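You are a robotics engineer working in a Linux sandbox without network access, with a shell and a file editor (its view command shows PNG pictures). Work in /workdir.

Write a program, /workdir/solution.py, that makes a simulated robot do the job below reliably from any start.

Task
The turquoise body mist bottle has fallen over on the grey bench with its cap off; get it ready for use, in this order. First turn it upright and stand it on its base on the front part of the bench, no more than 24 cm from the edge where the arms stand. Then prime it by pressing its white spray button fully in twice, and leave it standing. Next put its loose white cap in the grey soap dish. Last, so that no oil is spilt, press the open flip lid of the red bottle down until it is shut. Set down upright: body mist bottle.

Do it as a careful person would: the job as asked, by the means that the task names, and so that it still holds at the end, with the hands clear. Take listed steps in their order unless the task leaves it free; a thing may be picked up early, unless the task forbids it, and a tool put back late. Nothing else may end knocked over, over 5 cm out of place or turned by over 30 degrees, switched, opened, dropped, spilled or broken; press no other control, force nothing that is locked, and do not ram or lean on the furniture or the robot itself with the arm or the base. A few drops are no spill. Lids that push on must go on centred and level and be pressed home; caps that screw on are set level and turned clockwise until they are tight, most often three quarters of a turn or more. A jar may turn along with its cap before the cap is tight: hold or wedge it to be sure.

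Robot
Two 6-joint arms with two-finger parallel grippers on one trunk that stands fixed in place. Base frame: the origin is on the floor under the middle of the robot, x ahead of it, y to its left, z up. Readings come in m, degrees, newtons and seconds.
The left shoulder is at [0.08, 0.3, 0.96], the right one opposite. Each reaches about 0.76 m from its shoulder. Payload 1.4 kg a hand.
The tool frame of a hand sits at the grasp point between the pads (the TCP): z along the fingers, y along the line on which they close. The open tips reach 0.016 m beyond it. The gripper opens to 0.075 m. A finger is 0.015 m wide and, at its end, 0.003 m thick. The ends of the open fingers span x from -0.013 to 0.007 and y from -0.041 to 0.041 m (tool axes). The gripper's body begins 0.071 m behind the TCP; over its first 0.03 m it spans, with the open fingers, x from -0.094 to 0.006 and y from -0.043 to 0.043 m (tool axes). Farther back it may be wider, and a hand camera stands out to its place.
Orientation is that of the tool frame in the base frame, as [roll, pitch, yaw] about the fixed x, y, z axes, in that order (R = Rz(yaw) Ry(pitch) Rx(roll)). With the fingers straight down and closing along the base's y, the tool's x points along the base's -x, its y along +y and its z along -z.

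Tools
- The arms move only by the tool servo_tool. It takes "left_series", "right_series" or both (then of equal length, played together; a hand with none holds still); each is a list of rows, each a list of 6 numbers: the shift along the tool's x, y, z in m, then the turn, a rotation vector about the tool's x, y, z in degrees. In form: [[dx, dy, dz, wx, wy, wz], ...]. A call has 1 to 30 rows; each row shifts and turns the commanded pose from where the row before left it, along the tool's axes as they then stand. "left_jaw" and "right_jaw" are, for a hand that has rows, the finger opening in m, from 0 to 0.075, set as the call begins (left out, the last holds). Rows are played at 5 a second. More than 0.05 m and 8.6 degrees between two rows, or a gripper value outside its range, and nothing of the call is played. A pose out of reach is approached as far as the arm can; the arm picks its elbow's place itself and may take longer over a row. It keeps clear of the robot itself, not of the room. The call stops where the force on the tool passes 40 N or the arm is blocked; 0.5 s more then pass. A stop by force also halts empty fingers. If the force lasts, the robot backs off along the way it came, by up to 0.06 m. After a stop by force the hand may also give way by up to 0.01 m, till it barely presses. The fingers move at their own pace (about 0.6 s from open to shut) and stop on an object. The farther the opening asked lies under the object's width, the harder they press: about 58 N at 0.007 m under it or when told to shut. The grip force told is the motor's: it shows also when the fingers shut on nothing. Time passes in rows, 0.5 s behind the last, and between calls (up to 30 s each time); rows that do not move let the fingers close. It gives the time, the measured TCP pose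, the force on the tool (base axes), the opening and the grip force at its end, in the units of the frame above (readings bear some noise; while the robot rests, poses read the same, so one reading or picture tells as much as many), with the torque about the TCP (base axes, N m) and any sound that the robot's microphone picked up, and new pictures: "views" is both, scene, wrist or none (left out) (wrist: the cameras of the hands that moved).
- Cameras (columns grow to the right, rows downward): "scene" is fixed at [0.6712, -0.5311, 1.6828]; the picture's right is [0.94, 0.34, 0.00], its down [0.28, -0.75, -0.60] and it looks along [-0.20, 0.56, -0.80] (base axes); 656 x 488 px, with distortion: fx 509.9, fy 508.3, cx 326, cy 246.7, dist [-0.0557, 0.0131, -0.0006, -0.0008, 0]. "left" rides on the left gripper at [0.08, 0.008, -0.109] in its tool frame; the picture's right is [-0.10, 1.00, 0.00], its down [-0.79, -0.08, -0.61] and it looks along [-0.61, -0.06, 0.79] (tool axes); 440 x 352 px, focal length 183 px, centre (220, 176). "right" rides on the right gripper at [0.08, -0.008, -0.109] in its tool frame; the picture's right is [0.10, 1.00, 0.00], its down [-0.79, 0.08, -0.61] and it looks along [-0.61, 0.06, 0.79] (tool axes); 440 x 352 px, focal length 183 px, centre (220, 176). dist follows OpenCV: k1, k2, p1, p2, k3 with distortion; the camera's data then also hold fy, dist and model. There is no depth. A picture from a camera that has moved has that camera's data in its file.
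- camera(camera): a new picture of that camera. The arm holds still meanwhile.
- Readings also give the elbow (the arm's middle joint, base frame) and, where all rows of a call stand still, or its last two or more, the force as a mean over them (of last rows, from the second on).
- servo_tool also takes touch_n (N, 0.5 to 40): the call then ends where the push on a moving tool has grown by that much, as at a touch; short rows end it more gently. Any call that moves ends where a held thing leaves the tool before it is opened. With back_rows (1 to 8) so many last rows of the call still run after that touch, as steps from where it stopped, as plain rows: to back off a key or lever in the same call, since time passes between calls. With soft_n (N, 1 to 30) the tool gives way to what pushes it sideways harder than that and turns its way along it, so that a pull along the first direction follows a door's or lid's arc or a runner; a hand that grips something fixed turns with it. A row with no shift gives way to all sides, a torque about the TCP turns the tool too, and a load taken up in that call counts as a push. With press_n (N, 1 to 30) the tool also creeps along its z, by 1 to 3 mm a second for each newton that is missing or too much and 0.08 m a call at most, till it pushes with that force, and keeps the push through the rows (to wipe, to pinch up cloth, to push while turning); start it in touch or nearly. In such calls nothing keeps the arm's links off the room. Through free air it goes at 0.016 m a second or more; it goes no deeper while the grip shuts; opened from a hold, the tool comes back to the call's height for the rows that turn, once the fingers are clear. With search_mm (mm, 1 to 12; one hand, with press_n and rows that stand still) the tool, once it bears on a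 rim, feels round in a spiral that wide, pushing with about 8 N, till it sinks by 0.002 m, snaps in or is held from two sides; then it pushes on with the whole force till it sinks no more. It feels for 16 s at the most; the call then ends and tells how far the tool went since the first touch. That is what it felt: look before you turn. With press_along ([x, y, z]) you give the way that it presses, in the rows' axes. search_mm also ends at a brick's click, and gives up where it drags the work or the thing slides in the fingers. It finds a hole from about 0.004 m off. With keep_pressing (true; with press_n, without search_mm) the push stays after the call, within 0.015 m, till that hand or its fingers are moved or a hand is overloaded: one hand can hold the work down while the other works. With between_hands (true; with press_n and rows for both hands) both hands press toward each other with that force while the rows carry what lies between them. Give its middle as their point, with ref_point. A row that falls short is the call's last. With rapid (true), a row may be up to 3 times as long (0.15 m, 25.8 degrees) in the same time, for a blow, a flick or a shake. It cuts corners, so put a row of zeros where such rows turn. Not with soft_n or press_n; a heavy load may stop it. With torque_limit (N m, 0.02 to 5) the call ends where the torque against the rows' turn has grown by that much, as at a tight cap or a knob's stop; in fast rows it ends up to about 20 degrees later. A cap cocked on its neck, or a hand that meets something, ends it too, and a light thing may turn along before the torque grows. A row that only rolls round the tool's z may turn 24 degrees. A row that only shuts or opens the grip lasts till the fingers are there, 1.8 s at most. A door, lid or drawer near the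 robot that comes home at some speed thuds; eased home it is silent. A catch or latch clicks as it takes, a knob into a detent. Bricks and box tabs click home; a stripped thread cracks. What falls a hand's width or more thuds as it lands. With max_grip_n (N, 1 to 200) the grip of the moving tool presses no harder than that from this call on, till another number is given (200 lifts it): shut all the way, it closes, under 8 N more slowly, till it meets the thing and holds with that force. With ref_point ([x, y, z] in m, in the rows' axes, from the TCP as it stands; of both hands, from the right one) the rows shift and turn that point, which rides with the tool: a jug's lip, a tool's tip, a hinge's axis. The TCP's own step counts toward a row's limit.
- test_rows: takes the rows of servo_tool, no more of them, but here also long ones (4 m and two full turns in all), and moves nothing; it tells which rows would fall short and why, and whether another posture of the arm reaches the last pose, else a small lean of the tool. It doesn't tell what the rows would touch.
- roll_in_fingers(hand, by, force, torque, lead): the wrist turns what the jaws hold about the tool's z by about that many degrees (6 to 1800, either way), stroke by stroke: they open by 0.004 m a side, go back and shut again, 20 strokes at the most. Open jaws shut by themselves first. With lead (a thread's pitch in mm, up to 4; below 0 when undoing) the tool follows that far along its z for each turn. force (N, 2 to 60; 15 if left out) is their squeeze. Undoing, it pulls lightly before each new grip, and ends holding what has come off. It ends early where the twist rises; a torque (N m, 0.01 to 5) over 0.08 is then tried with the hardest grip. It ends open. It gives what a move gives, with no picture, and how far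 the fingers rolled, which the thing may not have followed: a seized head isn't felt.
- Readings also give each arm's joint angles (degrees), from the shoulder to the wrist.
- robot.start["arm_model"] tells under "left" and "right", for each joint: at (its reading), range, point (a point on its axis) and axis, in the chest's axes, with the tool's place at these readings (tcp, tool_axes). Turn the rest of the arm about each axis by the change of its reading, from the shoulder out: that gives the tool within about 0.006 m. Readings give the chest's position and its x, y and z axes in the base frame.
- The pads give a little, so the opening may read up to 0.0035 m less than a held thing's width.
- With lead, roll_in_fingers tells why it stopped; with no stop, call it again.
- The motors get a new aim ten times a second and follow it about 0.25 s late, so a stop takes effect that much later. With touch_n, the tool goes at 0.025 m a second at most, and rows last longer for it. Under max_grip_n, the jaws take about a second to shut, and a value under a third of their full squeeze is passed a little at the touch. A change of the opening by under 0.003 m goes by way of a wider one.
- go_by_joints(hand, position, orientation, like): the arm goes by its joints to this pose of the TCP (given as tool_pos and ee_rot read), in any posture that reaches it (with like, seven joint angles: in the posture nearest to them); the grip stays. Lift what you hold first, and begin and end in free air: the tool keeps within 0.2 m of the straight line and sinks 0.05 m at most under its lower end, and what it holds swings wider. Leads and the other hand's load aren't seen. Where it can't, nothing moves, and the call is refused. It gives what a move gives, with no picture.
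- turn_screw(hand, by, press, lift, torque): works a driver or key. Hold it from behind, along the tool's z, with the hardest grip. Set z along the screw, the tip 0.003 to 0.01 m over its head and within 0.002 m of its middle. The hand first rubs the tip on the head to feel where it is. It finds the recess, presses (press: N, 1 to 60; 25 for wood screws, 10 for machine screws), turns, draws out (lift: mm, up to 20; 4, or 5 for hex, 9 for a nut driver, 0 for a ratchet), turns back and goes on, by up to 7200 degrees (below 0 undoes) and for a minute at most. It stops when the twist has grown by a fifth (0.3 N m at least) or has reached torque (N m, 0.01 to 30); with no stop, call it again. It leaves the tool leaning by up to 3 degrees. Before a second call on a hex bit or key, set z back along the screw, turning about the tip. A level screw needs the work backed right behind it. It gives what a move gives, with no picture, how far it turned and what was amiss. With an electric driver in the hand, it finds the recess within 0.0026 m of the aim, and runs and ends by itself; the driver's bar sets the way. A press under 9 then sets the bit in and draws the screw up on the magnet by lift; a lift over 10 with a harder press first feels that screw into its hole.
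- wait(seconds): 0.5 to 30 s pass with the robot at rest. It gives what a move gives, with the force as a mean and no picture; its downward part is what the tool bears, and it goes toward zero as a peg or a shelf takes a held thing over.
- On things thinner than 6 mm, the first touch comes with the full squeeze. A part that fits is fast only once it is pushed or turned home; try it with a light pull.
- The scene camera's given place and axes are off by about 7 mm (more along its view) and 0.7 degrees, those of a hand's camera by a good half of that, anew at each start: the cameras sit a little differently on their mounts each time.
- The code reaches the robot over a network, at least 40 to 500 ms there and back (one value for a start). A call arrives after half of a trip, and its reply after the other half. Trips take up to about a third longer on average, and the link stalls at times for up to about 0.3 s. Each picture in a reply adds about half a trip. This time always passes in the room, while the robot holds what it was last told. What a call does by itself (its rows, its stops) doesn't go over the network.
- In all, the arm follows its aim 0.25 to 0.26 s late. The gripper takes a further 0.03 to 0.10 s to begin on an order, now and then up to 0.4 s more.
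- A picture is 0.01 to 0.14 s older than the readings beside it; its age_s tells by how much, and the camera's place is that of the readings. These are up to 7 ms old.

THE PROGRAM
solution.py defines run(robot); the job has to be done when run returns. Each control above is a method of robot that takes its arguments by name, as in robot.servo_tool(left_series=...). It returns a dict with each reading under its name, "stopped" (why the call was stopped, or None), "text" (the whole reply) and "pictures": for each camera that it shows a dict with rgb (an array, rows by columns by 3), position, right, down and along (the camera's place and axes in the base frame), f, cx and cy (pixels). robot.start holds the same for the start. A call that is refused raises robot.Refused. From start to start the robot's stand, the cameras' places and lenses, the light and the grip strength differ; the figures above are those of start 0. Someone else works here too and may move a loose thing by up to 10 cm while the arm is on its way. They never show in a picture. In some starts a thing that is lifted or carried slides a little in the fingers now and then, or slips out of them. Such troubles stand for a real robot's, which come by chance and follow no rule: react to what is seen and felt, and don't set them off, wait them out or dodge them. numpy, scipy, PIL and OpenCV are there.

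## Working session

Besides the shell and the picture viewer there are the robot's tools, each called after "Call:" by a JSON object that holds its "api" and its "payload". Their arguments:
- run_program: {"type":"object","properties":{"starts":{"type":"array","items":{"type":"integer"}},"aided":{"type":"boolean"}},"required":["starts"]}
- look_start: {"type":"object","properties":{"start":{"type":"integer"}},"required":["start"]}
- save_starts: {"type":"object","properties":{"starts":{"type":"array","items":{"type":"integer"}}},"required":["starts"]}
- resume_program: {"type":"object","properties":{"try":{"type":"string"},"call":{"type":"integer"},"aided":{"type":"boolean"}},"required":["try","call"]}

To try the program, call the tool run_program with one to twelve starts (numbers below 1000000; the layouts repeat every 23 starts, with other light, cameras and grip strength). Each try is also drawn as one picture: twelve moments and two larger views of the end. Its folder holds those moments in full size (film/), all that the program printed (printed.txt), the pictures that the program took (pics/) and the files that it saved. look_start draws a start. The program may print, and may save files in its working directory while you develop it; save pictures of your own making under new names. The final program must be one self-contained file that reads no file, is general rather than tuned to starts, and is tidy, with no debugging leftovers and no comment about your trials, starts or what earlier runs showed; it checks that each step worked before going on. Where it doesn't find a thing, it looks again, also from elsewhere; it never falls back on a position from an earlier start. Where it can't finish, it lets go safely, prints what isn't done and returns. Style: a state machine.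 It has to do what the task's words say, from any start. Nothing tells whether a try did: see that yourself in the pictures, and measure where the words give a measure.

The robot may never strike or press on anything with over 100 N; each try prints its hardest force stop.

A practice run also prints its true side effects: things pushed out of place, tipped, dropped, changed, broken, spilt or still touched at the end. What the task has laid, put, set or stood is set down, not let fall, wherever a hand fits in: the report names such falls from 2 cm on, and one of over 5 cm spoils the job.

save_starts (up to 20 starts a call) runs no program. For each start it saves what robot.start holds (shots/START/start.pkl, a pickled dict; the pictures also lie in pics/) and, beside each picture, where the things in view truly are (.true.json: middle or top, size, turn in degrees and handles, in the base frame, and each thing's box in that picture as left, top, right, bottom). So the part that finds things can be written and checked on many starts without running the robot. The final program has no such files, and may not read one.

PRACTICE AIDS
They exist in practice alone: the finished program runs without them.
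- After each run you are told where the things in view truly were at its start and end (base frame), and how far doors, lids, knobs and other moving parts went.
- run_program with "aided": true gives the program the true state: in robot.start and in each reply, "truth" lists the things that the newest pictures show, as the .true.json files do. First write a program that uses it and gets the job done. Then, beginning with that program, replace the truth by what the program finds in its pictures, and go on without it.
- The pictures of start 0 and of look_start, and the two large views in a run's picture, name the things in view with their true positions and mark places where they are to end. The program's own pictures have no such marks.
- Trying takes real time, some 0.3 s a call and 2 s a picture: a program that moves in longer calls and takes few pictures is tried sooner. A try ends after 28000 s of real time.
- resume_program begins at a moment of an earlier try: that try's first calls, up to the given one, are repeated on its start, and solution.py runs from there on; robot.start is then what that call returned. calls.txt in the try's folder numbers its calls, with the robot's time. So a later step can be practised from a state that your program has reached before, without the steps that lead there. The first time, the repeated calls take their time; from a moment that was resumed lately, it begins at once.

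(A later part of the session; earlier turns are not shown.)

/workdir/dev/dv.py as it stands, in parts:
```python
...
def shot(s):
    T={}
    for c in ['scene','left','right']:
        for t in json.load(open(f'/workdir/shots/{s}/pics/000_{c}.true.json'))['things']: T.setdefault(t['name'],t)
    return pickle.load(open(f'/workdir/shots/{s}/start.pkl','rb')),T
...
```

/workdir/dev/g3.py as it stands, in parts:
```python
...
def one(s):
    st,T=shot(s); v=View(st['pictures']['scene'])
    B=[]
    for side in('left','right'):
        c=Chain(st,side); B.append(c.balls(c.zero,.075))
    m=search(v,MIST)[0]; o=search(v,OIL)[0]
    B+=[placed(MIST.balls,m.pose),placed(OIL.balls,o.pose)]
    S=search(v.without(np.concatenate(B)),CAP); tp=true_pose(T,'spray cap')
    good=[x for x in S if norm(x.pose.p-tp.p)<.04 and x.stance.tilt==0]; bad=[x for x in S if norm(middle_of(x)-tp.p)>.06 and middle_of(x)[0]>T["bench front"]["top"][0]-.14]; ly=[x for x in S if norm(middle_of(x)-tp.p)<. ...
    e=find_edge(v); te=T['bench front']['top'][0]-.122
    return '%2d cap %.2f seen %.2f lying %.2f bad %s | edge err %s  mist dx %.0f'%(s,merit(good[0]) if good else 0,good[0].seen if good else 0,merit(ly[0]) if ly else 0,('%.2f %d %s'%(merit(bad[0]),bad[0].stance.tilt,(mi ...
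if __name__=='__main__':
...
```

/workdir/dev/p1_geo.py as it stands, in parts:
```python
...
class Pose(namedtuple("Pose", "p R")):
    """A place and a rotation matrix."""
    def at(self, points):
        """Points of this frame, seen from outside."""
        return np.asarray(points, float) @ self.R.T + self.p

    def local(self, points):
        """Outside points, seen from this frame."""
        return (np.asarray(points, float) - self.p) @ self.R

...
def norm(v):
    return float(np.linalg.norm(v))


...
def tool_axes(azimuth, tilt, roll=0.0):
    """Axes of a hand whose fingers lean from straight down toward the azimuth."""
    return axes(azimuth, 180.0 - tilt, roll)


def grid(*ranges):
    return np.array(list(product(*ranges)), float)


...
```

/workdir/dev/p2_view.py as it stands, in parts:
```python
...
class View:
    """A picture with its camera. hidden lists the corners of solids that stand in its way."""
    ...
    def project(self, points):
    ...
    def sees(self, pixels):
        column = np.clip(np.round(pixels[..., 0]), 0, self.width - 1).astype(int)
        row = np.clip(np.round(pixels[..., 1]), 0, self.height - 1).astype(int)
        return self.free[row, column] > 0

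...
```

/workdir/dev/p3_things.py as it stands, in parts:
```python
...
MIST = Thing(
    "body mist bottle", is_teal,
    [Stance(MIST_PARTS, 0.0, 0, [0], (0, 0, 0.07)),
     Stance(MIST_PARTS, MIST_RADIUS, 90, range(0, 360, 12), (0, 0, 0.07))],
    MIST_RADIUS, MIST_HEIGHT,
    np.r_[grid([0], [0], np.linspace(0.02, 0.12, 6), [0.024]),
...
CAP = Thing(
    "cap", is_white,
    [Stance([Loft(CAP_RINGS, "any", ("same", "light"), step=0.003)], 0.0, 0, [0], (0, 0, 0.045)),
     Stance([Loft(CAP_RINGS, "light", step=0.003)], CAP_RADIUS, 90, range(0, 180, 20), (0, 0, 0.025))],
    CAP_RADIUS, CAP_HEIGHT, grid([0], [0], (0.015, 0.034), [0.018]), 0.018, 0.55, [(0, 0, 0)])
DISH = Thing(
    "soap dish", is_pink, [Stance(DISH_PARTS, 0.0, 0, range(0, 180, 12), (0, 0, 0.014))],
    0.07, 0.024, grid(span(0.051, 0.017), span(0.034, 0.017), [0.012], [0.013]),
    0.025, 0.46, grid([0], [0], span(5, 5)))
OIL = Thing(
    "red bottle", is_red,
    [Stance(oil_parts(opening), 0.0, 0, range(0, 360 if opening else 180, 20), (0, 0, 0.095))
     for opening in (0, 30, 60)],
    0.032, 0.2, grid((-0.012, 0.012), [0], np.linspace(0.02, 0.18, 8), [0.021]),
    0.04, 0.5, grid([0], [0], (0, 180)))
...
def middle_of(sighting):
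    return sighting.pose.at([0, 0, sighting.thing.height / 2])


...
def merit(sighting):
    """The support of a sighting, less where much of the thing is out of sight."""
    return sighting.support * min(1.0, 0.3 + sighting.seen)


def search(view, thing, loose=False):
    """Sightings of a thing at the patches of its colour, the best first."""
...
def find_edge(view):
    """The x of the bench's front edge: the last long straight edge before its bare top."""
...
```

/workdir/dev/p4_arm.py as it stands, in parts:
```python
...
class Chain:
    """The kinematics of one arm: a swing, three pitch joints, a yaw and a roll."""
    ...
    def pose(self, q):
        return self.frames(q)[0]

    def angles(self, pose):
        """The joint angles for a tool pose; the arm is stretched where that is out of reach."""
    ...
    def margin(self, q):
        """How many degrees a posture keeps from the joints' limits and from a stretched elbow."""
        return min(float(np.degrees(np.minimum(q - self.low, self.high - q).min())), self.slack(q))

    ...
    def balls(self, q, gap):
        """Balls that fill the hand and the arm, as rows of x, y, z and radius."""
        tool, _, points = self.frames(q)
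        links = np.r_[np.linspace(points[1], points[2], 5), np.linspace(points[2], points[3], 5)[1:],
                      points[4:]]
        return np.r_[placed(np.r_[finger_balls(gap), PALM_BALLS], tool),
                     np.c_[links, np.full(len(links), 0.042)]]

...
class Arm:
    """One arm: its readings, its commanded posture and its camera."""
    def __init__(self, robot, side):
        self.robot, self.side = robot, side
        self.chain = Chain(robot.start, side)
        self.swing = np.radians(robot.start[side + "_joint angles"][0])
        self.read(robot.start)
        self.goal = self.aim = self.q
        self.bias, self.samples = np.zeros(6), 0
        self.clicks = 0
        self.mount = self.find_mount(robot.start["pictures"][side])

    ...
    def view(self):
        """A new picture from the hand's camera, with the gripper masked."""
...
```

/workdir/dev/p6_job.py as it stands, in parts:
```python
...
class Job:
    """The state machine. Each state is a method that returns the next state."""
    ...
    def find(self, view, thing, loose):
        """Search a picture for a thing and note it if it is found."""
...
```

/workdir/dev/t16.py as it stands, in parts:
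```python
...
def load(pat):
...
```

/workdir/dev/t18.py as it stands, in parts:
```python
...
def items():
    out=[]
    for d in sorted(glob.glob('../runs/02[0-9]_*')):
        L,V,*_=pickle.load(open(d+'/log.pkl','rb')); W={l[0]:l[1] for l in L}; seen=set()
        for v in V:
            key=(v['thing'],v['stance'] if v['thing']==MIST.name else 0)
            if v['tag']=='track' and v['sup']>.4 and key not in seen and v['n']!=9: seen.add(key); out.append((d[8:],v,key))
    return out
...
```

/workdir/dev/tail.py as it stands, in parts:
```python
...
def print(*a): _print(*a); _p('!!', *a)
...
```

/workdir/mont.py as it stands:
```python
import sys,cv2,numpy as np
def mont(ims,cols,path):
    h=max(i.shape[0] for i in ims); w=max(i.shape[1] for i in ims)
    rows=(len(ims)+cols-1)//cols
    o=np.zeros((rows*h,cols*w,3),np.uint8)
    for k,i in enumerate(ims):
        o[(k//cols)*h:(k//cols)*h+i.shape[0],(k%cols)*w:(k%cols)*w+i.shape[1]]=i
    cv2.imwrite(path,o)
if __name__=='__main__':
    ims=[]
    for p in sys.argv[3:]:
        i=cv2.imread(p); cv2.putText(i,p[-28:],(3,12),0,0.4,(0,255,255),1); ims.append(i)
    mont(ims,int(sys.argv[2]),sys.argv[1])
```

```bash
cd /workdir/dev; sed -n '283,$p' p4_arm.py; sed -n 1,45p p5_plan.py; cat ../sm.py; cat ../dg.sh; cat ed.py; ls ../runs | tail -30
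```

```text
        """Go through these poses, in touch with something."""
        self.follow([self.chain.eased(pose) for pose in poses], free=False)

    def draw_back(self, shift):
        """Shift the hand by as much of this as is within reach."""
        least = min(1.0, self.chain.margin(self.q))
        path = list(takewhile(lambda q: self.chain.margin(q) >= least,
                              self.chain.line(self.pose, self.pose.shifted(shift), 0.008)))
        if path:
            self.follow(path)

    def grip(self, jaw, force=200):
        """Set the fingers while the arm holds still; its standing error is then learnt anew."""
        self.samples = 0
        self.play([self.aim] * 6, jaw, max_grip_n=force)

    def relax(self):
        """Stop pressing on what the hand has met."""
        self.goal = self.q
        self.play([self.q + self.bias] * 2)

    def lower(self, most, step):
        """Go down in short steps until the hand stays behind; tell whether it did."""
        start = self.pose
        for depth in np.arange(step, most, step):
            self.glide(start.shifted(-depth * UP), free=False)
            if self.pose.p[2] - (start.p[2] - depth) > 1.6 * step:
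                return True
        return False

    def push(self, rest, forces):
        """Lead the joints beyond the aim at rest to push with these forces; return where the tips are."""
        self.play([rest + self.chain.lead(rest, force) for force in [*forces, forces[-1]]])
        return self.pose.at(FINGERTIP)


# ---------------------------------------------------------------- planning

STANDOFF = 0.09         # from where a hand first looks at what it is to take
HOVER = 0.035           # the height of a carried thing over the place where it is to go
PRESS_STANDOFF = 0.06   # from where it first looks at what it is to press
PRESS_WAIT = 0.016      # how high the fingers wait over it
LID_JAW = 0.005         # an opening that makes the fingers' underside wider
PRESS_FORCE = 20.0      # N on the spray button
MOST_LEAD = 0.1         # a call that ends with the arm led farther counts as blocked
LID_FORCE = 6.0         # N on the lid, at the most


# How a hand is to meet a thing: its tool's poses in the thing's frame, at first and at last, its
# opening, and for a thing that it takes, the state that brings that thing to its place.
Plan = namedtuple("Plan", "arm standoff tool jaw state")


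def plan_of(arm, pose, standoff, tool, jaw, state=None):
    return Plan(arm, pose.inverse() @ standoff, pose.inverse() @ tool, jaw, state)


def aimed(plan, sighting, share):
    """The tool's pose at this share of the way from its standoff to the thing as it is now seen."""
    pose = Pose(np.zeros(3), levelled(sighting).R)
    pose = pose.shifted(sighting.pose.at(plan.tool.p) - pose.at(plan.tool.p))
    return pose @ plan.standoff.toward(plan.tool, share)


class Room:
    """What is known to stand on the bench."""

    def __init__(self):
        self.edge, self.level = None, BENCH_Z
        self.offset = np.zeros(3)
        self.things = {}
        self.clutter = np.zeros((0, 4))

    def note_clutter(self, view):
        points = grid(np.arange(self.edge + 0.03, 1.0, 0.025), span(0.6, 0.025), [BENCH_Z + 0.03])
        pixels = view.project(points)
        found = points[is_clutter(view.colours(pixels)) & view.sees(pixels)]
        self.clutter = np.c_[found - 0.01 * UP, np.full(len(found), 0.03)]

#!/usr/bin/env python3
"""sm.py NNN : one summary per start of an aided run"""
import sys,glob,pickle,re,numpy as np
for d in sorted(glob.glob('/workdir/runs/%s_*'%sys.argv[1])):
    L,V,st,P=pickle.load(open(d+'/log.pkl','rb')); o=[]; mt=0; rt=0; b=[]; lid=[]
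    for n,where,name,k,r,T in L:
        M=T.get('body mist bottle',{}); R=T.get('hair oil bottle',{})
        if 'prime' in where: mt=max(mt,M.get('tilt',0))
        if 'shut_lid' in where: rt=max(rt,R.get('tilt',0))
        if 'press_button/push' in where: b.append('%.1f%s'%(1000*T.get('body mist spray button',{}).get('now',0),'c' if r.get('heard') else ''))
        if where.endswith('press_button'): b.append('|')
        if name=='servo_tool' and ('fold_lid' in where or 'press_lid' in where): lid.append('%.0f%s%s'%(T.get('hair oil flip lid',{}).get('now',-1),'^'*R.get('tilt',0),'c' if r.get('heard') else ''))
        if where.endswith('let_go/grip'):
            nm='spray cap' if 'cap' in where else 'body mist bottle'; A=prev.get(nm); B=T.get(nm)
            if A and B: o.append('%s rel t%s->t%s d%s'%(nm[:5],A['tilt'],B['tilt'],np.round((np.array(B['centre'])-A['centre'])*1000).astype(int).tolist()))
        prev=T
    C=T.get('spray cap'); D=T.get('soap dish')
    sup=[v['sup'] for v in V if v['tag']=='track']
    print(d[14:],'; '.join(o),'| cap-dish',C and D and np.round((np.array(C['centre'])-D['centre'])*1000).astype(int).tolist(),'| btn',' '.join(b),'mt',mt,'| lid',' '.join(lid),'rt',rt,'| minsup %.2f'%min(sup or [0]))
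#!/bin/bash
# dg.sh run [keep letters]  compact debug
K=${2:-MCRD}
python3 - "$1" "$K" <<'P'
import sys,re
K=sys.argv[2]; out=[]
for l in open(sys.argv[1]+'/dbg.txt'):
    l=l.rstrip()
    for k in 'MCRD':
        if k not in K: l=re.sub(r' %s\[[-0-9,]*\] t\S+'%k,'',l)
    if 'M' not in K: l=re.sub(r' b=\S+','',l)
    if 'R' not in K: l=re.sub(r' l=\S+','',l)
    if l.startswith('      miss'):
        out[-1]+=' '+(l if 'q' in K else l.split(' dq')[0]).strip(); continue
    out.append(l)
print('\n'.join(re.sub(r' +',' ',x).replace('[ ','[') for x in out))
P
def sub(f,*pairs):
    s=open(f).read()
    for a,b in pairs:
        assert s.count(a)==1,(f,a,s.count(a))
        s=s.replace(a,b)
    open(f,'w').write(s)
def between(f,a,b,new):
    s=open(f).read(); i=s.index(a); j=s.index(b,i) if b else len(s)
    open(f,'w').write(s[:i]+new+s[j:])
014_start1
014_start2
015_start0
016_start1
017_start1
018_start2
018_start3
018_start4
018_start5
018_start6
018_start7
019_start3
019_start4
019_start5
020_start3
020_start4
020_start7
021_start7
022_start10
022_start11
022_start12
022_start13
022_start8
022_start9
023_start12
023_start14
023_start16
023_start19
023_start8
023_start9
```

Call:
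{"api": "save_starts", "payload": {"starts": [40,41,42,43,44,45,46,47,48,49,50,51,52,53,54,55,56,57,58,59]}}

```text
shots/40: start.pkl, pics/000_scene.true.json, pics/000_right.true.json, pics/000_left.true.json
shots/41: start.pkl, pics/000_scene.true.json, pics/000_right.true.json, pics/000_left.true.json
shots/42: start.pkl, pics/000_scene.true.json, pics/000_right.true.json, pics/000_left.true.json
shots/43: start.pkl, pics/000_scene.true.json, pics/000_right.true.json, pics/000_left.true.json
shots/44: start.pkl, pics/000_scene.true.json, pics/000_right.true.json, pics/000_left.true.json
shots/45: start.pkl, pics/000_scene.true.json, pics/000_right.true.json, pics/000_left.true.json
shots/46: start.pkl, pics/000_scene.true.json, pics/000_right.true.json, pics/000_left.true.json
shots/47: start.pkl, pics/000_scene.true.json, pics/000_right.true.json, pics/000_left.true.json
shots/48: start.pkl, pics/000_scene.true.json, pics/000_right.true.json, pics/000_left.true.json
shots/49: start.pkl, pics/000_scene.true.json, pics/000_right.true.json, pics/000_left.true.json
shots/50: start.pkl, pics/000_scene.true.json, pics/000_right.true.json, pics/000_left.true.json
shots/51: start.pkl, pics/000_scene.true.json, pics/000_right.true.json, pics/000_left.true.json
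shots/52: start.pkl, pics/000_scene.true.json, pics/000_right.true.json, pics/000_left.true.json
shots/53: start.pkl, pics/000_scene.true.json, pics/000_right.true.json, pics/000_left.true.json
shots/54: start.pkl, pics/000_scene.true.json, pics/000_right.true.json, pics/000_left.true.json
shots/55: start.pkl, pics/000_scene.true.json, pics/000_right.true.json, pics/000_left.true.json
shots/56: start.pkl, pics/000_scene.true.json, pics/000_right.true.json, pics/000_left.true.json
shots/57: start.pkl, pics/000_scene.true.json, pics/000_right.true.json, pics/000_left.true.json
shots/58: start.pkl, pics/000_scene.true.json, pics/000_right.true.json, pics/000_left.true.json
shots/59: start.pkl, pics/000_scene.true.json, pics/000_right.true.json, pics/000_left.true.json
```

Call:
{"api": "save_starts", "payload": {"starts": [60,61,62,63,64,65,66,67,68,69,70,71,72,73,74,75,76,77,78,79]}}

```text
shots/60: start.pkl, pics/000_scene.true.json, pics/000_right.true.json, pics/000_left.true.json
shots/61: start.pkl, pics/000_scene.true.json, pics/000_right.true.json, pics/000_left.true.json
shots/62: start.pkl, pics/000_scene.true.json, pics/000_right.true.json, pics/000_left.true.json
shots/63: start.pkl, pics/000_scene.true.json, pics/000_right.true.json, pics/000_left.true.json
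shots/64: start.pkl, pics/000_scene.true.json, pics/000_right.true.json, pics/000_left.true.json
shots/65: start.pkl, pics/000_scene.true.json, pics/000_right.true.json, pics/000_left.true.json
shots/66: start.pkl, pics/000_scene.true.json, pics/000_right.true.json, pics/000_left.true.json
shots/67: start.pkl, pics/000_scene.true.json, pics/000_right.true.json, pics/000_left.true.json
shots/68: start.pkl, pics/000_scene.true.json, pics/000_right.true.json, pics/000_left.true.json
shots/69: start.pkl, pics/000_scene.true.json, pics/000_right.true.json, pics/000_left.true.json
shots/70: start.pkl, pics/000_scene.true.json, pics/000_right.true.json, pics/000_left.true.json
shots/71: start.pkl, pics/000_scene.true.json, pics/000_right.true.json, pics/000_left.true.json
shots/72: start.pkl, pics/000_scene.true.json, pics/000_right.true.json, pics/000_left.true.json
shots/73: start.pkl, pics/000_scene.true.json, pics/000_right.true.json, pics/000_left.true.json
shots/74: start.pkl, pics/000_scene.true.json, pics/000_right.true.json, pics/000_left.true.json
shots/75: start.pkl, pics/000_scene.true.json, pics/000_right.true.json, pics/000_left.true.json
shots/76: start.pkl, pics/000_scene.true.json, pics/000_right.true.json, pics/000_left.true.json
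shots/77: start.pkl, pics/000_scene.true.json, pics/000_right.true.json, pics/000_left.true.json
shots/78: start.pkl, pics/000_scene.true.json, pics/000_right.true.json, pics/000_left.true.json
shots/79: start.pkl, pics/000_scene.true.json, pics/000_right.true.json, pics/000_left.true.json
```

Call:
{"api": "save_starts", "payload": {"starts": [80,81,82,83,84,85,86,87,88,89,90,91,92,93,94,95,96,97,98,99]}}

```text
shots/80: start.pkl, pics/000_scene.true.json, pics/000_right.true.json, pics/000_left.true.json
shots/81: start.pkl, pics/000_scene.true.json, pics/000_right.true.json, pics/000_left.true.json
shots/82: start.pkl, pics/000_scene.true.json, pics/000_right.true.json, pics/000_left.true.json
shots/83: start.pkl, pics/000_scene.true.json, pics/000_right.true.json, pics/000_left.true.json
shots/84: start.pkl, pics/000_scene.true.json, pics/000_right.true.json, pics/000_left.true.json
shots/85: start.pkl, pics/000_scene.true.json, pics/000_right.true.json, pics/000_left.true.json
shots/86: start.pkl, pics/000_scene.true.json, pics/000_right.true.json, pics/000_left.true.json
shots/87: start.pkl, pics/000_scene.true.json, pics/000_right.true.json, pics/000_left.true.json
shots/88: start.pkl, pics/000_scene.true.json, pics/000_right.true.json, pics/000_left.true.json
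shots/89: start.pkl, pics/000_scene.true.json, pics/000_right.true.json, pics/000_left.true.json
shots/90: start.pkl, pics/000_scene.true.json, pics/000_right.true.json, pics/000_left.true.json
shots/91: start.pkl, pics/000_scene.true.json, pics/000_right.true.json, pics/000_left.true.json
shots/92: start.pkl, pics/000_scene.true.json, pics/000_right.true.json, pics/000_left.true.json
shots/93: start.pkl, pics/000_scene.true.json, pics/000_right.true.json, pics/000_left.true.json
shots/94: start.pkl, pics/000_scene.true.json, pics/000_right.true.json, pics/000_left.true.json
shots/95: start.pkl, pics/000_scene.true.json, pics/000_right.true.json, pics/000_left.true.json
shots/96: start.pkl, pics/000_scene.true.json, pics/000_right.true.json, pics/000_left.true.json
shots/97: start.pkl, pics/000_scene.true.json, pics/000_right.true.json, pics/000_left.true.json
shots/98: start.pkl, pics/000_scene.true.json, pics/000_right.true.json, pics/000_left.true.json
shots/99: start.pkl, pics/000_scene.true.json, pics/000_right.true.json, pics/000_left.true.json
```

```bash
cd /workdir; cp -r dev dev_bak3; cd dev; cat t6.py; cat dv.py; cat v6.py; nproc
```

```text
# robustness of track: perturb the prior, compare with the best known fit
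from dv import *
from v1 import mkview,TH
from multiprocessing import Pool
import time
def items():
    out=[]
    for d in sorted(glob.glob('../runs/01[48]_*')):
        V=pickle.load(open(d+'/log.pkl','rb'))[1]; cnt=Counter()
        for v in V:
            key=(v['thing'],v['stance'])
            if v['tag']=='track' and v['sup']>.5 and cnt[key]<3 and sys.argv[1] in v['thing']: cnt[key]+=1; out.append((d[8:],v))
    return out
def one(a):
    d,v=a; th=TH[v['thing']]; w=mkview(v); rs=np.random.RandomState(v['n']); st=th.stances[v['stance']]
    ref=Sighting(th,st,Pose(*v['pose']),v['sup'],1); res=[]; t0=time.process_time()
    for k in range(4):
        lean=rot(np.radians(rs.randn(3)*[2.5,2.5,2]))
        w2=copy(w); m=middle_of(ref); w2.frame=Pose(m+lean@(w.frame.p-m),lean@w.frame.R)
        prior=ref._replace(pose=ref.pose.shifted(rs.uniform(-1,1,3)*[.025,.025,.02]))
        o=track(w2,prior,0.04); res.append((1000*norm(middle_of(o)-m),o.support))
    return d,v['n'],v['stance'],v['sup'],res,(time.process_time()-t0)/4
if __name__=='__main__':
    bad=0;N=0;T=[]
    for d,n,st,sup,res,t in Pool(os.cpu_count()).map(one,items()):
        b=sum(e>3 for e,s in res); bad+=b; N+=4; T.append(t)
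        if b: print(d,n,'st',st,'sup%.2f'%sup,' '.join('%.0f/%.2f'%r for r in res))
    print('bad',bad,'of',N,'time %.2f'%np.mean(T))
import pickle,json,glob,sys,os
sys.path.append('/workdir')
from mont import mont
for f in sorted(glob.glob('/workdir/dev/p[0-9]_*.py')): exec(compile(open(f).read(),f,'exec'))
np.set_printoptions(precision=4,suppress=True,linewidth=170)
def shot(s):
    T={}
    for c in ['scene','left','right']:
        for t in json.load(open(f'/workdir/shots/{s}/pics/000_{c}.true.json'))['things']: T.setdefault(t['name'],t)
    return pickle.load(open(f'/workdir/shots/{s}/start.pkl','rb')),T
def draw(view,items,size=300,margin=12,gamma=.7):
    L=[(outline(view,parts,pose),pose) for parts,pose in items]
    px=np.concatenate([view.project(p.at(l.points)) for l,p in L]); ok=view.sees(px)
    q=px[ok] if ok.any() else px
    c=(q.min(0)+q.max(0))/2; h=np.ptp(q,axis=0).max()/2+margin; k=size/2/h
    M=np.array([[k,0,size/2-k*c[0]],[0,k,size/2-k*c[1]]])
    im=cv2.warpAffine((255*np.clip(view.rgb[...,::-1]/255,0,1)**gamma).astype(np.uint8),M,(size,size),flags=cv2.INTER_CUBIC)
    for u,o in zip(px,ok): cv2.circle(im,tuple(int(a) for a in np.round((u-c)*k+size/2)),1,(0,255,0) if o else (255,0,255),-1)
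    return im
def true_pose(T,n):
    t=T[n]; c=np.array(t['centre'])
    if n=='body mist bottle':
        R=axes(180,90) if t['tilt']>45 else np.eye(3); return Pose(c-R[:,2]*.081,R)
    return Pose(np.r_[c[:2],t['foot_top_z'][0]],axes(t['yaw']))
from v1 import *
def full(run,n,k=1.25):
    vs=[v for v in views(run) if v['n']==n]; w=mkview(vs[0])
    im=cv2.resize((255*np.clip(w.rgb[...,::-1]/255,0,1)**.8).astype(np.uint8),None,fx=k,fy=k,interpolation=cv2.INTER_CUBIC)
    for v,col in zip(vs,[(0,255,0),(255,0,255),(0,255,255),(0,0,255)]):
        th=TH[v['thing']]; p=Pose(*v['pose']); l=outline(w,th.stances[v['stance']].parts,p)
        for u in w.project(p.at(l.points)): cv2.circle(im,tuple(int(a) for a in np.round((u+.5)*k)),1,col,-1)
    cv2.putText(im,run[:3]+run[9:]+' %d '%n+' '.join('%s %.2f'%(v['tag'][0]+v['thing'][:3],v['sup']) for v in vs),(3,16),0,.5,(0,255,255))
    return cv2.resize(im,(550,440)) if im.shape[1]!=550 else im
if __name__=='__main__':
    ims=[full(a.split(':')[0],int(n)) for a in sys.argv[1:] for n in a.split(':')[1].split(',')]
    mont(ims,3,'../tmp/a.png')
2
```

```bash
cd /workdir/dev; cat > t20.py <<'E'
# scene search on all shots: true merit and best false merit per thing
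from dv import *
from multiprocessing import Pool
NM={MIST.name:'body mist bottle',CAP.name:'spray cap',DISH.name:'soap dish',OIL.name:'hair oil bottle'}
HZ={MIST.name:.081,CAP.name:.0245,DISH.name:.012,OIL.name:.0815}
class R:
    def __init__(s,st): s.start=st
def one(s):
    st,T=shot(s); j=Job(R(st)); v=View(st['pictures']['scene']); j.room.edge=find_edge(v); o={'edge':j.room.edge}
    import builtins
    g=globals(); import dv
    got=[]; s0=dv.search
    def s1(*a):
        r=s0(*a); got.append(r); return r
    dv.search=s1
    for th in (MIST,OIL,DISH,CAP):
        f=j.find(v,th,False); c=np.array(T[NM[th.name]]['centre'])
        def ok(x):
            if norm(x.pose.at([0,0,HZ[th.name]])-c)>.035: return False
            if th is MIST: return x.stance.tilt==90 and x.pose.R[0,2]<-.9
            if th is CAP: return x.stance.tilt==0
            return True
        r=[x for x in got[-1] if middle_of(x)[0]>j.room.edge-.015]
        o[th.name]=(max([merit(x) for x in r if ok(x)]+[0]),max([merit(x) for x in r if not ok(x)]+[0]),bool(f and ok(f)))
    dv.search=s0
    return s,o,{k:(T[k]['centre'],T[k]['yaw']) for k in NM.values()}
if __name__=='__main__':
    res=Pool(2).map(one,range(int(sys.argv[1]),int(sys.argv[2])))
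    for th in (MIST,OIL,DISH,CAP):
        a=np.array([o[th.name] for s,o,T in res],float)
        print(th.name,'true low',np.sort(a[:,0])[:5].round(2),'false high',np.sort(a[:,1])[-5:].round(2),'least gap',np.sort(a[:,0]-a[:,1])[:4].round(2),'missed',[s for s,o,T in res if not o[th.name][2]])
    for k in range(3):
        e=[o['edge'] for s,o,T in res if s%3==k]; print(k,'edge',min(e),max(e))
        for n in NM.values():
            c=np.array([T[n][0]+[T[n][1]] for s,o,T in res if s%3==k]); print('  ',n,c.min(0),c.max(0))
E
time python3 t20.py 0 100
```

```text
body mist bottle true low [0.73 0.76 0.76 0.76 0.77] false high [0.52 0.53 0.53 0.56 0.59] least gap [0.26 0.26 0.31 0.31] missed []
red bottle true low [0.58 0.59 0.6  0.62 0.62] false high [0.   0.   0.   0.4  0.48] least gap [0.31 0.33 0.58 0.59] missed []
soap dish true low [0.49 0.58 0.61 0.63 0.63] false high [0.47 0.47 0.49 0.5  0.51] least gap [0.19 0.19 0.2  0.2 ] missed []
cap true low [0.   0.59 0.6  0.6  0.6 ] false high [0.64 0.68 0.72 0.73 0.77] least gap [-0.42  0.01  0.01  0.02] missed [6]
0 edge 0.4520000000000001 0.5340000000000003
   body mist bottle [  0.549   0.18    0.872 -90.   ] [  0.599   0.23    0.872 -90.   ]
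   spray cap [   0.57    -0.16     0.874 -180.   ] [   0.62    -0.11     0.874 -180.   ]
   soap dish [   0.67    -0.25     0.862 -180.   ] [   0.72    -0.2      0.862 -180.   ]
   hair oil bottle [ 0.67  -0.06   0.932  0.   ] [ 0.72  -0.01   0.932  0.   ]
1 edge 0.4560000000000001 0.5360000000000003
   body mist bottle [  0.549   0.18    0.872 -90.   ] [  0.599   0.23    0.872 -90.   ]
   spray cap [   0.57    -0.16     0.874 -180.   ] [   0.62    -0.11     0.874 -180.   ]
   soap dish [   0.67    -0.25     0.862 -180.   ] [   0.72    -0.2      0.862 -180.   ]
   hair oil bottle [ 0.67  -0.06   0.932  0.   ] [ 0.72  -0.01   0.932  0.   ]
2 edge 0.4440000000000001 0.5320000000000003
   body mist bottle [  0.549   0.18    0.872 -90.   ] [  0.599   0.23    0.872 -90.   ]
   spray cap [   0.57    -0.16     0.874 -180.   ] [   0.62    -0.11     0.874 -180.   ]
   soap dish [   0.67    -0.25     0.862 -180.   ] [   0.72    -0.2      0.862 -180.   ]
   hair oil bottle [ 0.67  -0.06   0.932  0.   ] [ 0.72  -0.01   0.932  0.   ]
real	1m33.122s
user	2m57.456s
sys	0m1.903s
```

```bash
cd /workdir/dev; cat > t21.py <<'E'
from dv import *
import dv
from multiprocessing import Pool
class R:
    def __init__(s,st): s.start=st
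def one(s):
    st,T=shot(s); j=Job(R(st)); v=View(st['pictures']['scene']); j.room.edge=find_edge(v)
    got=[]; s0=dv.search
    def s1(*a):
        r=s0(*a); got.append(r); return r
    dv.search=s1
    for th in (MIST,OIL,CAP): f=j.find(v,th,False)
    dv.search=s0
    c=np.array(T['spray cap']['centre']); r=[x for x in got[-1] if middle_of(x)[0]>j.room.edge-.015]
    near=lambda x:norm(middle_of(x)-c)<.04
    b=lambda L:max(L,key=merit) if L else None
    return s,c,[(merit(x),middle_of(x)-c,x.stance.tilt) if x else (0,np.zeros(3),0) for x in (b([x for x in r if near(x) and x.stance.tilt==0]),b([x for x in r if near(x) and x.stance.tilt]),b([x for x in r if not near(x)]))],j.room.edge
if __name__=='__main__':
    res=Pool(2).map(one,range(100))
    print({s:tuple(np.round(c[:2],2)) for s,c,_,_ in res[:23]}.items().__repr__().replace('np.float64',''))
    for s,c,(u,l,g),e in res:
        if u[0]-max(l[0],g[0])<.12 or g[0]>.5: print(s,'up %.2f lying %.2f ghost %.2f'%(u[0],l[0],g[0]),np.round(g[1]+c,2),g[2])
    print('edge err',np.sort([e-(c[0]-.094) for s,c,_,e in res])[[0,1,2,-3,-2,-1]])
E
time python3 t21.py
```

```text
dict_items([(0, ((0.57), (-0.16))), (1, ((0.62), (-0.11))), (2, ((0.57), (-0.11))), (3, ((0.57), (-0.16))), (4, ((0.62), (-0.11))), (5, ((0.57), (-0.11))), (6, ((0.57), (-0.16))), (7, ((0.62), (-0.11))), (8, ((0.57), (-0.11))), (9, ((0.57), (-0.16))), (10, ((0.62), (-0.11))), (11, ((0.57), (-0.11))), (12, ((0.57), (-0.16))), (13, ((0.62), (-0.11))), (14, ((0.57), (-0.11))), (15, ((0.57), (-0.16))), (16, ((0.62), (-0.11))), (17, ((0.57), (-0.11))), (18, ((0.57), (-0.16))), (19, ((0.62), (-0.11))), (20, ((0.57), (-0.11))), (21, ((0.57), (-0.11))), (22, ((0.57), (-0.11)))])
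6 up 0.00 lying 0.00 ghost 0.42 [0.51 0.23 0.87] 90
19 up 0.88 lying 0.77 ghost 0.44 [0.51 0.21 0.87] 0
25 up 0.74 lying 0.38 ghost 0.56 [ 0.89 -0.13  0.87] 90
30 up 0.80 lying 0.73 ghost 0.54 [0.52 0.24 0.87] 90
32 up 0.59 lying 0.54 ghost 0.43 [0.5  0.22 0.87] 90
33 up 0.73 lying 0.72 ghost 0.43 [0.53 0.15 0.87] 90
46 up 0.78 lying 0.64 ghost 0.55 [ 0.5  -0.2   0.87] 90
54 up 0.71 lying 0.38 ghost 0.62 [0.84 0.54 0.87] 90
59 up 0.64 lying 0.36 ghost 0.62 [0.87 0.55 0.87] 90
61 up 0.65 lying 0.59 ghost 0.46 [0.49 0.22 0.87] 90
62 up 0.79 lying 0.68 ghost 0.40 [0.53 0.12 0.87] 90
64 up 0.60 lying 0.59 ghost 0.54 [ 0.57 -0.2   0.87] 90
76 up 0.72 lying 0.59 ghost 0.51 [ 0.51 -0.11  0.87] 90
edge err [-0.032 -0.026 -0.024  0.01   0.012  0.022]
real	1m24.668s
user	2m40.281s
sys	0m1.972s
```

```bash
cd /workdir/dev; python3 - <<'E'
from dv import *
ims=[]
for s in (6,64,59,33,32,61):
    st,T=shot(s); im=st['pictures']['scene']['rgb'][...,::-1]
    v=View(st['pictures']['scene']); u=v.project(np.array(T['spray cap']['centre'])).astype(int)
    c=im[max(0,u[1]-110):u[1]+60,max(0,u[0]-90):u[0]+140]
    c=cv2.resize(np.ascontiguousarray(c),(460,340),interpolation=cv2.INTER_CUBIC); cv2.putText(c,str(s),(3,16),0,.6,(0,255,255)); ims.append(c)
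mont(ims,3,'../tmp/a.png')
E
```

```text
(no output)
```

View /workdir/tmp/a.png

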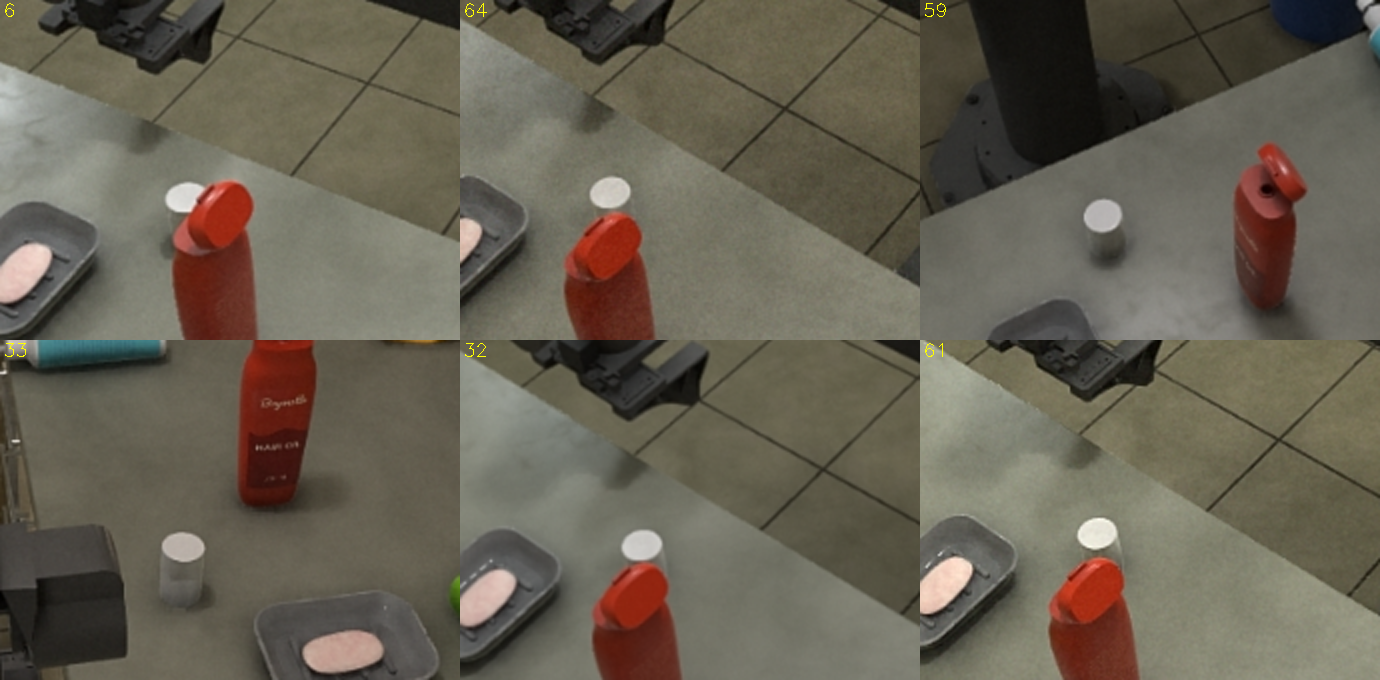

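```bash
cd /workdir/dev; cat > t22.py <<'E'
import re,glob,sys,numpy as np,collections,pickle
D=collections.defaultdict(list)
for d in sorted(sum([glob.glob('../runs/%s_*'%a) for a in sys.argv[1:]],[])):
    L,V,_,_=pickle.load(open(d+'/log.pkl','rb')); W={n:w for n,w,*_ in L}
    tr=[v for v in V if v['tag']=='track']; ls=[l for l in open(d+'/dbg.txt') if l.startswith('    track')]
    for v,l in zip(tr,ls):
        seen=float(re.search(r'seen([0-9.]+)',l).group(1)); m=v['sup']*min(1,.3+seen)
        sh=np.linalg.norm(v['pose'][0]-v['before'][0])
        D[W[v['n']].replace('/view',''),v['thing'][:4]].append((round(m,2),d[8:].replace('start',''),v['n'],round(1000*sh)))
for k,a in sorted(D.items()): print(k,len(a),'med',np.median([x[0] for x in a]).round(2),'low',' '.join('%.2f@%s:%d(%d)'%x for x in sorted(a)[:4]),'| shift',sorted(x[3] for x in a)[-4:])
E
python3 t22.py 018 019 020 022 023
python3 - <<'E'
from dv import *
st,T=shot(0); c=Chain(st,'left'); print(np.degrees(c.low),np.degrees(c.high))
for x,y,z,az,t in [(.47,.16,1.06,-15,12),(.52,.16,1.06,-15,12),(.5,.4,1.06,5,12),(.55,.4,1.06,5,12),(.57,.2,1.1,-10,28),(.62,.2,1.1,-10,28),(.47,.1,1.03,-28,10),(.52,.1,1.03,-25,10),(.45,.25,1.1,-5,10),(.5,.25,1.1,-5,15)]:
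    p=Pose(np.array([x,y,z]),tool_axes(az,t)); q=c.angles(p); print((x,y,z,az,t),np.degrees(q).round(),'margin %.0f'%c.margin(q),'cam',p.at([.08,0,-.109]).round(2))
E
```

```text
('_prime', 'body') 43 med 0.69 low 0.65@019_5:39(4) 0.65@019_5:81(2) 0.65@019_5:91(1) 0.66@019_5:53(3) | shift [6, 7, 8, 16]
('_prime/approach', 'body') 9 med 0.78 low 0.68@019_5:35(24) 0.70@019_3:34(36) 0.78@019_4:33(29) 0.78@019_4:41(28) | shift [29, 29, 29, 36]
('_prime/close_in', 'body') 9 med 0.76 low 0.66@019_5:37(2) 0.69@019_3:37(6) 0.75@019_4:129(7) 0.76@019_4:138(7) | shift [7, 7, 7, 7]
('pick_cap/take/approach', 'cap') 28 med 0.7 low 0.51@018_7:140(13) 0.52@018_7:111(13) 0.52@018_7:147(13) 0.52@018_7:175(12) | shift [52, 54, 54, 55]
('pick_cap/take/close_in', 'cap') 23 med 0.73 low 0.60@022_11:67(4) 0.65@022_8:63(6) 0.68@018_5:97(3) 0.68@022_10:60(3) | shift [6, 6, 6, 6]
('pick_mist/take/approach', 'body') 29 med 0.84 low 0.17@022_11:7(30) 0.20@023_19:7(47) 0.64@023_19:9(48) 0.72@022_11:13(18) | shift [33, 37, 47, 48]
('pick_mist/take/close_in', 'body') 26 med 0.72 low 0.50@018_3:10(18) 0.60@022_11:16(4) 0.68@018_4:10(6) 0.68@018_5:10(4) | shift [6, 6, 8, 18]
('place_cap', 'soap') 18 med 0.52 low 0.41@022_13:67(7) 0.43@020_7:69(17) 0.49@018_2:74(10) 0.49@022_10:65(4) | shift [9, 10, 17, 17]
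('prime', 'body') 9 med 0.7 low 0.68@018_7:49(0) 0.69@018_3:39(2) 0.69@018_5:83(1) 0.69@018_7:39(2) | shift [2, 2, 2, 3]
('prime/approach', 'body') 34 med 0.7 low 0.33@018_5:64(44) 0.36@018_5:34(40) 0.37@018_5:40(36) 0.42@018_5:46(23) | shift [40, 42, 42, 44]
('prime/close_in', 'body') 27 med 0.73 low 0.65@022_11:40(3) 0.68@022_8:37(3) 0.68@022_9:35(3) 0.69@023_19:46(3) | shift [7, 7, 8, 8]
('prime/touch_button', 'body') 30 med 0.69 low 0.62@022_9:45(1) 0.65@020_3:49(3) 0.65@020_7:40(3) 0.65@023_9:38(2) | shift [3, 3, 7, 8]
('shut_lid', 'red ') 18 med 0.51 low 0.41@022_9:85(3) 0.41@023_9:85(1) 0.44@022_8:88(2) 0.45@023_8:89(1) | shift [4, 5, 6, 8]
('shut_lid/approach', 'red ') 19 med 0.58 low 0.40@023_16:160(38) 0.43@023_16:183(39) 0.48@022_11:86(25) 0.52@018_5:114(27) | shift [35, 36, 38, 39]
('shut_lid/close_in', 'red ') 18 med 0.55 low 0.47@020_3:93(4) 0.48@022_9:83(2) 0.48@023_9:83(2) 0.49@018_5:117(2) | shift [6, 6, 7, 10]
[-148.  -88.    2.  -88.    2. -118.] [173. 118. 175.  88. 178. 118.]
(0.47, 0.16, 1.06, -15, 12) [ 19.  50.  14. 105.  91.   4.] margin -17 cam [0.37 0.19 1.15]
(0.52, 0.16, 1.06, -15, 12) [ 17.  53.  14. 101.  90.   2.] margin -13 cam [0.42 0.19 1.15]
(0.5, 0.4, 1.06, 5, 12) [-13.  51.  14. 103.  88.  -7.] margin -15 cam [0.4  0.39 1.15]
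(0.55, 0.4, 1.06, 5, 12) [-11.  54.  14. 100.  89.  -6.] margin -12 cam [0.45 0.39 1.15]
(0.57, 0.2, 1.1, -10, 28) [11. 49. 14. 89. 91.  1.] margin -11 cam [0.45 0.22 1.16]
(0.62, 0.2, 1.1, -10, 28) [10. 52. 14. 86. 90.  0.] margin -11 cam [0.5  0.22 1.16]
(0.47, 0.1, 1.03, -28, 10) [ 26.  54.  14. 102.  90.  -2.] margin -14 cam [0.38 0.15 1.12]
(0.52, 0.1, 1.03, -25, 10) [24. 57. 14. 99. 90. -1.] margin -11 cam [0.43 0.14 1.12]
(0.45, 0.25, 1.1, -5, 10) [  7.  44.  14. 112.  90.   2.] margin -24 cam [0.35 0.26 1.19]
(0.5, 0.25, 1.1, -5, 15) [  6.  46.  14. 105.  90.   1.] margin -17 cam [0.39 0.26 1.18]
```

```bash
cd /workdir/dev; cat > t23.py <<'E'
from dv import *
st,T=shot(0)
class R:
    start=st
    def camera(s,camera): return st
arm=Arm(R(),'left'); c=arm.chain; v0=arm.view()
P=grid(np.arange(.52,.86,.03),np.arange(-.1,.46,.03),[.875])
def cover(pose):
    v=copy(v0); v.frame=pose@arm.mount; d=P-v.frame.p; r=np.linalg.norm(d,axis=1)
    ok=(v.frame.local(P)[:,2]>.05)&(r<.48)&(-d[:,2]/r>.55)
    for o in ([0,0,.025],[0,0,-.025],[.02,0,0],[-.02,0,0],[0,.02,0],[0,-.02,0]): ok&=v.sees(v.project(P+o))
    return ok
res=[]
for x,y,z,az,t,roll in product((.4,.45,.5,.55,.6,.65),(.0,.1,.2,.3,.4,.5),(1.0,1.05,1.1,1.15,1.2),(-90,-60,-30,0,30,60,90),(10,20,30,45,60,75),(0,-100,100)):
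    p=Pose(np.array([x,y,z]),tool_axes(az,t,roll)); q=c.angles(p)
    if c.margin(q)<8: continue
    b=c.balls(q,.075); over=b[b[:,0]+b[:,3]>.47]
    if len(over) and (over[:,2]-over[:,3]).min()<1.07: continue
    res.append(((x,y,z,az,t,roll),cover(p),np.degrees(q).round()))
print(len(res)); done=np.zeros(len(P),bool)
for r in sorted(res,key=lambda r:-r[1].sum())[:12]: print(r[0],r[1].mean().round(2),r[2])
for k in range(4):
    b=max(res,key=lambda r:(r[1]&~done).sum()); done|=b[1]; print('greedy',b[0],done.mean().round(2),b[2])
pickle.dump(res,open('../tmp/look.pkl','wb'))
E
time python3 t23.py
```

```text
2393
(0.45, 0.2, 1.1, 0, 30, 0) 0.48 [16. 18. 58. 76. 98. 14.]
(0.5, 0.3, 1.1, 0, 30, 0) 0.47 [ 0. 29. 41. 80. 90.  0.]
(0.45, 0.2, 1.1, -30, 30, 0) 0.41 [ 12.  18.  57.  76.  81. -15.]
(0.45, 0.3, 1.1, 0, 30, 0) 0.4 [ 0. 14. 63. 73. 90.  0.]
(0.45, 0.2, 1.05, 0, 20, 0) 0.4 [15. 24. 59. 78. 95. 14.]
(0.45, 0.1, 1.1, -30, 30, 0) 0.38 [27. 28. 42. 79. 88. -3.]
(0.45, 0.3, 1.1, -30, 30, 0) 0.38 [ -4.  17.  58.  79.  74. -30.]
(0.45, 0.2, 1.05, 0, 30, 0) 0.36 [16. 13. 76. 62. 98. 14.]
(0.45, 0.1, 1.05, 0, 30, 0) 0.36 [ 30.  24.  61.  68. 105.  27.]
(0.6, 0.3, 1.15, 0, 45, 100) 0.36 [  6.  29.  46.  61.  94. -96.]
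(0.45, 0.3, 1.1, 30, 30, 0) 0.35 [  4.  17.  58.  79. 106.  30.]
(0.4, 0.1, 1.05, 30, 45, 100) 0.34 [ 50.  25.  71.  74. 134. -25.]
greedy (0.45, 0.2, 1.1, 0, 30, 0) 0.48 [16. 18. 58. 76. 98. 14.]
greedy (0.65, 0.3, 1.15, -30, 75, -100) 0.69 [-14.  34.  63.  14.  48.  86.]
greedy (0.6, 0.0, 1.15, -30, 60, 100) 0.88 [ 34.  35.  49.  36.  93. -98.]
greedy (0.65, 0.4, 1.15, 0, 60, -100) 0.95 [-18.  33.  52.  37.  75.  91.]
real	0m7.742s
user	0m7.872s
sys	0m0.060s
```

```bash
cd /workdir/dev; python3 - <<'E'
from dv import *
ims=[]
for s in (54,25):
    st,T=shot(s); ims.append(st['pictures']['scene']['rgb'][...,::-1].copy())
mont(ims,2,'../tmp/a.png')
st,T=shot(0)
for k,t in T.items(): print(k,t['centre'],t.get('size'))
E
```

```text
body mist bottle [0.549, 0.18, 0.872] [0.045, 0.045, 0.162]Traceback (most recent call last):
  File "<stdin>", line 7, in <module>
KeyError: 'centre'
```

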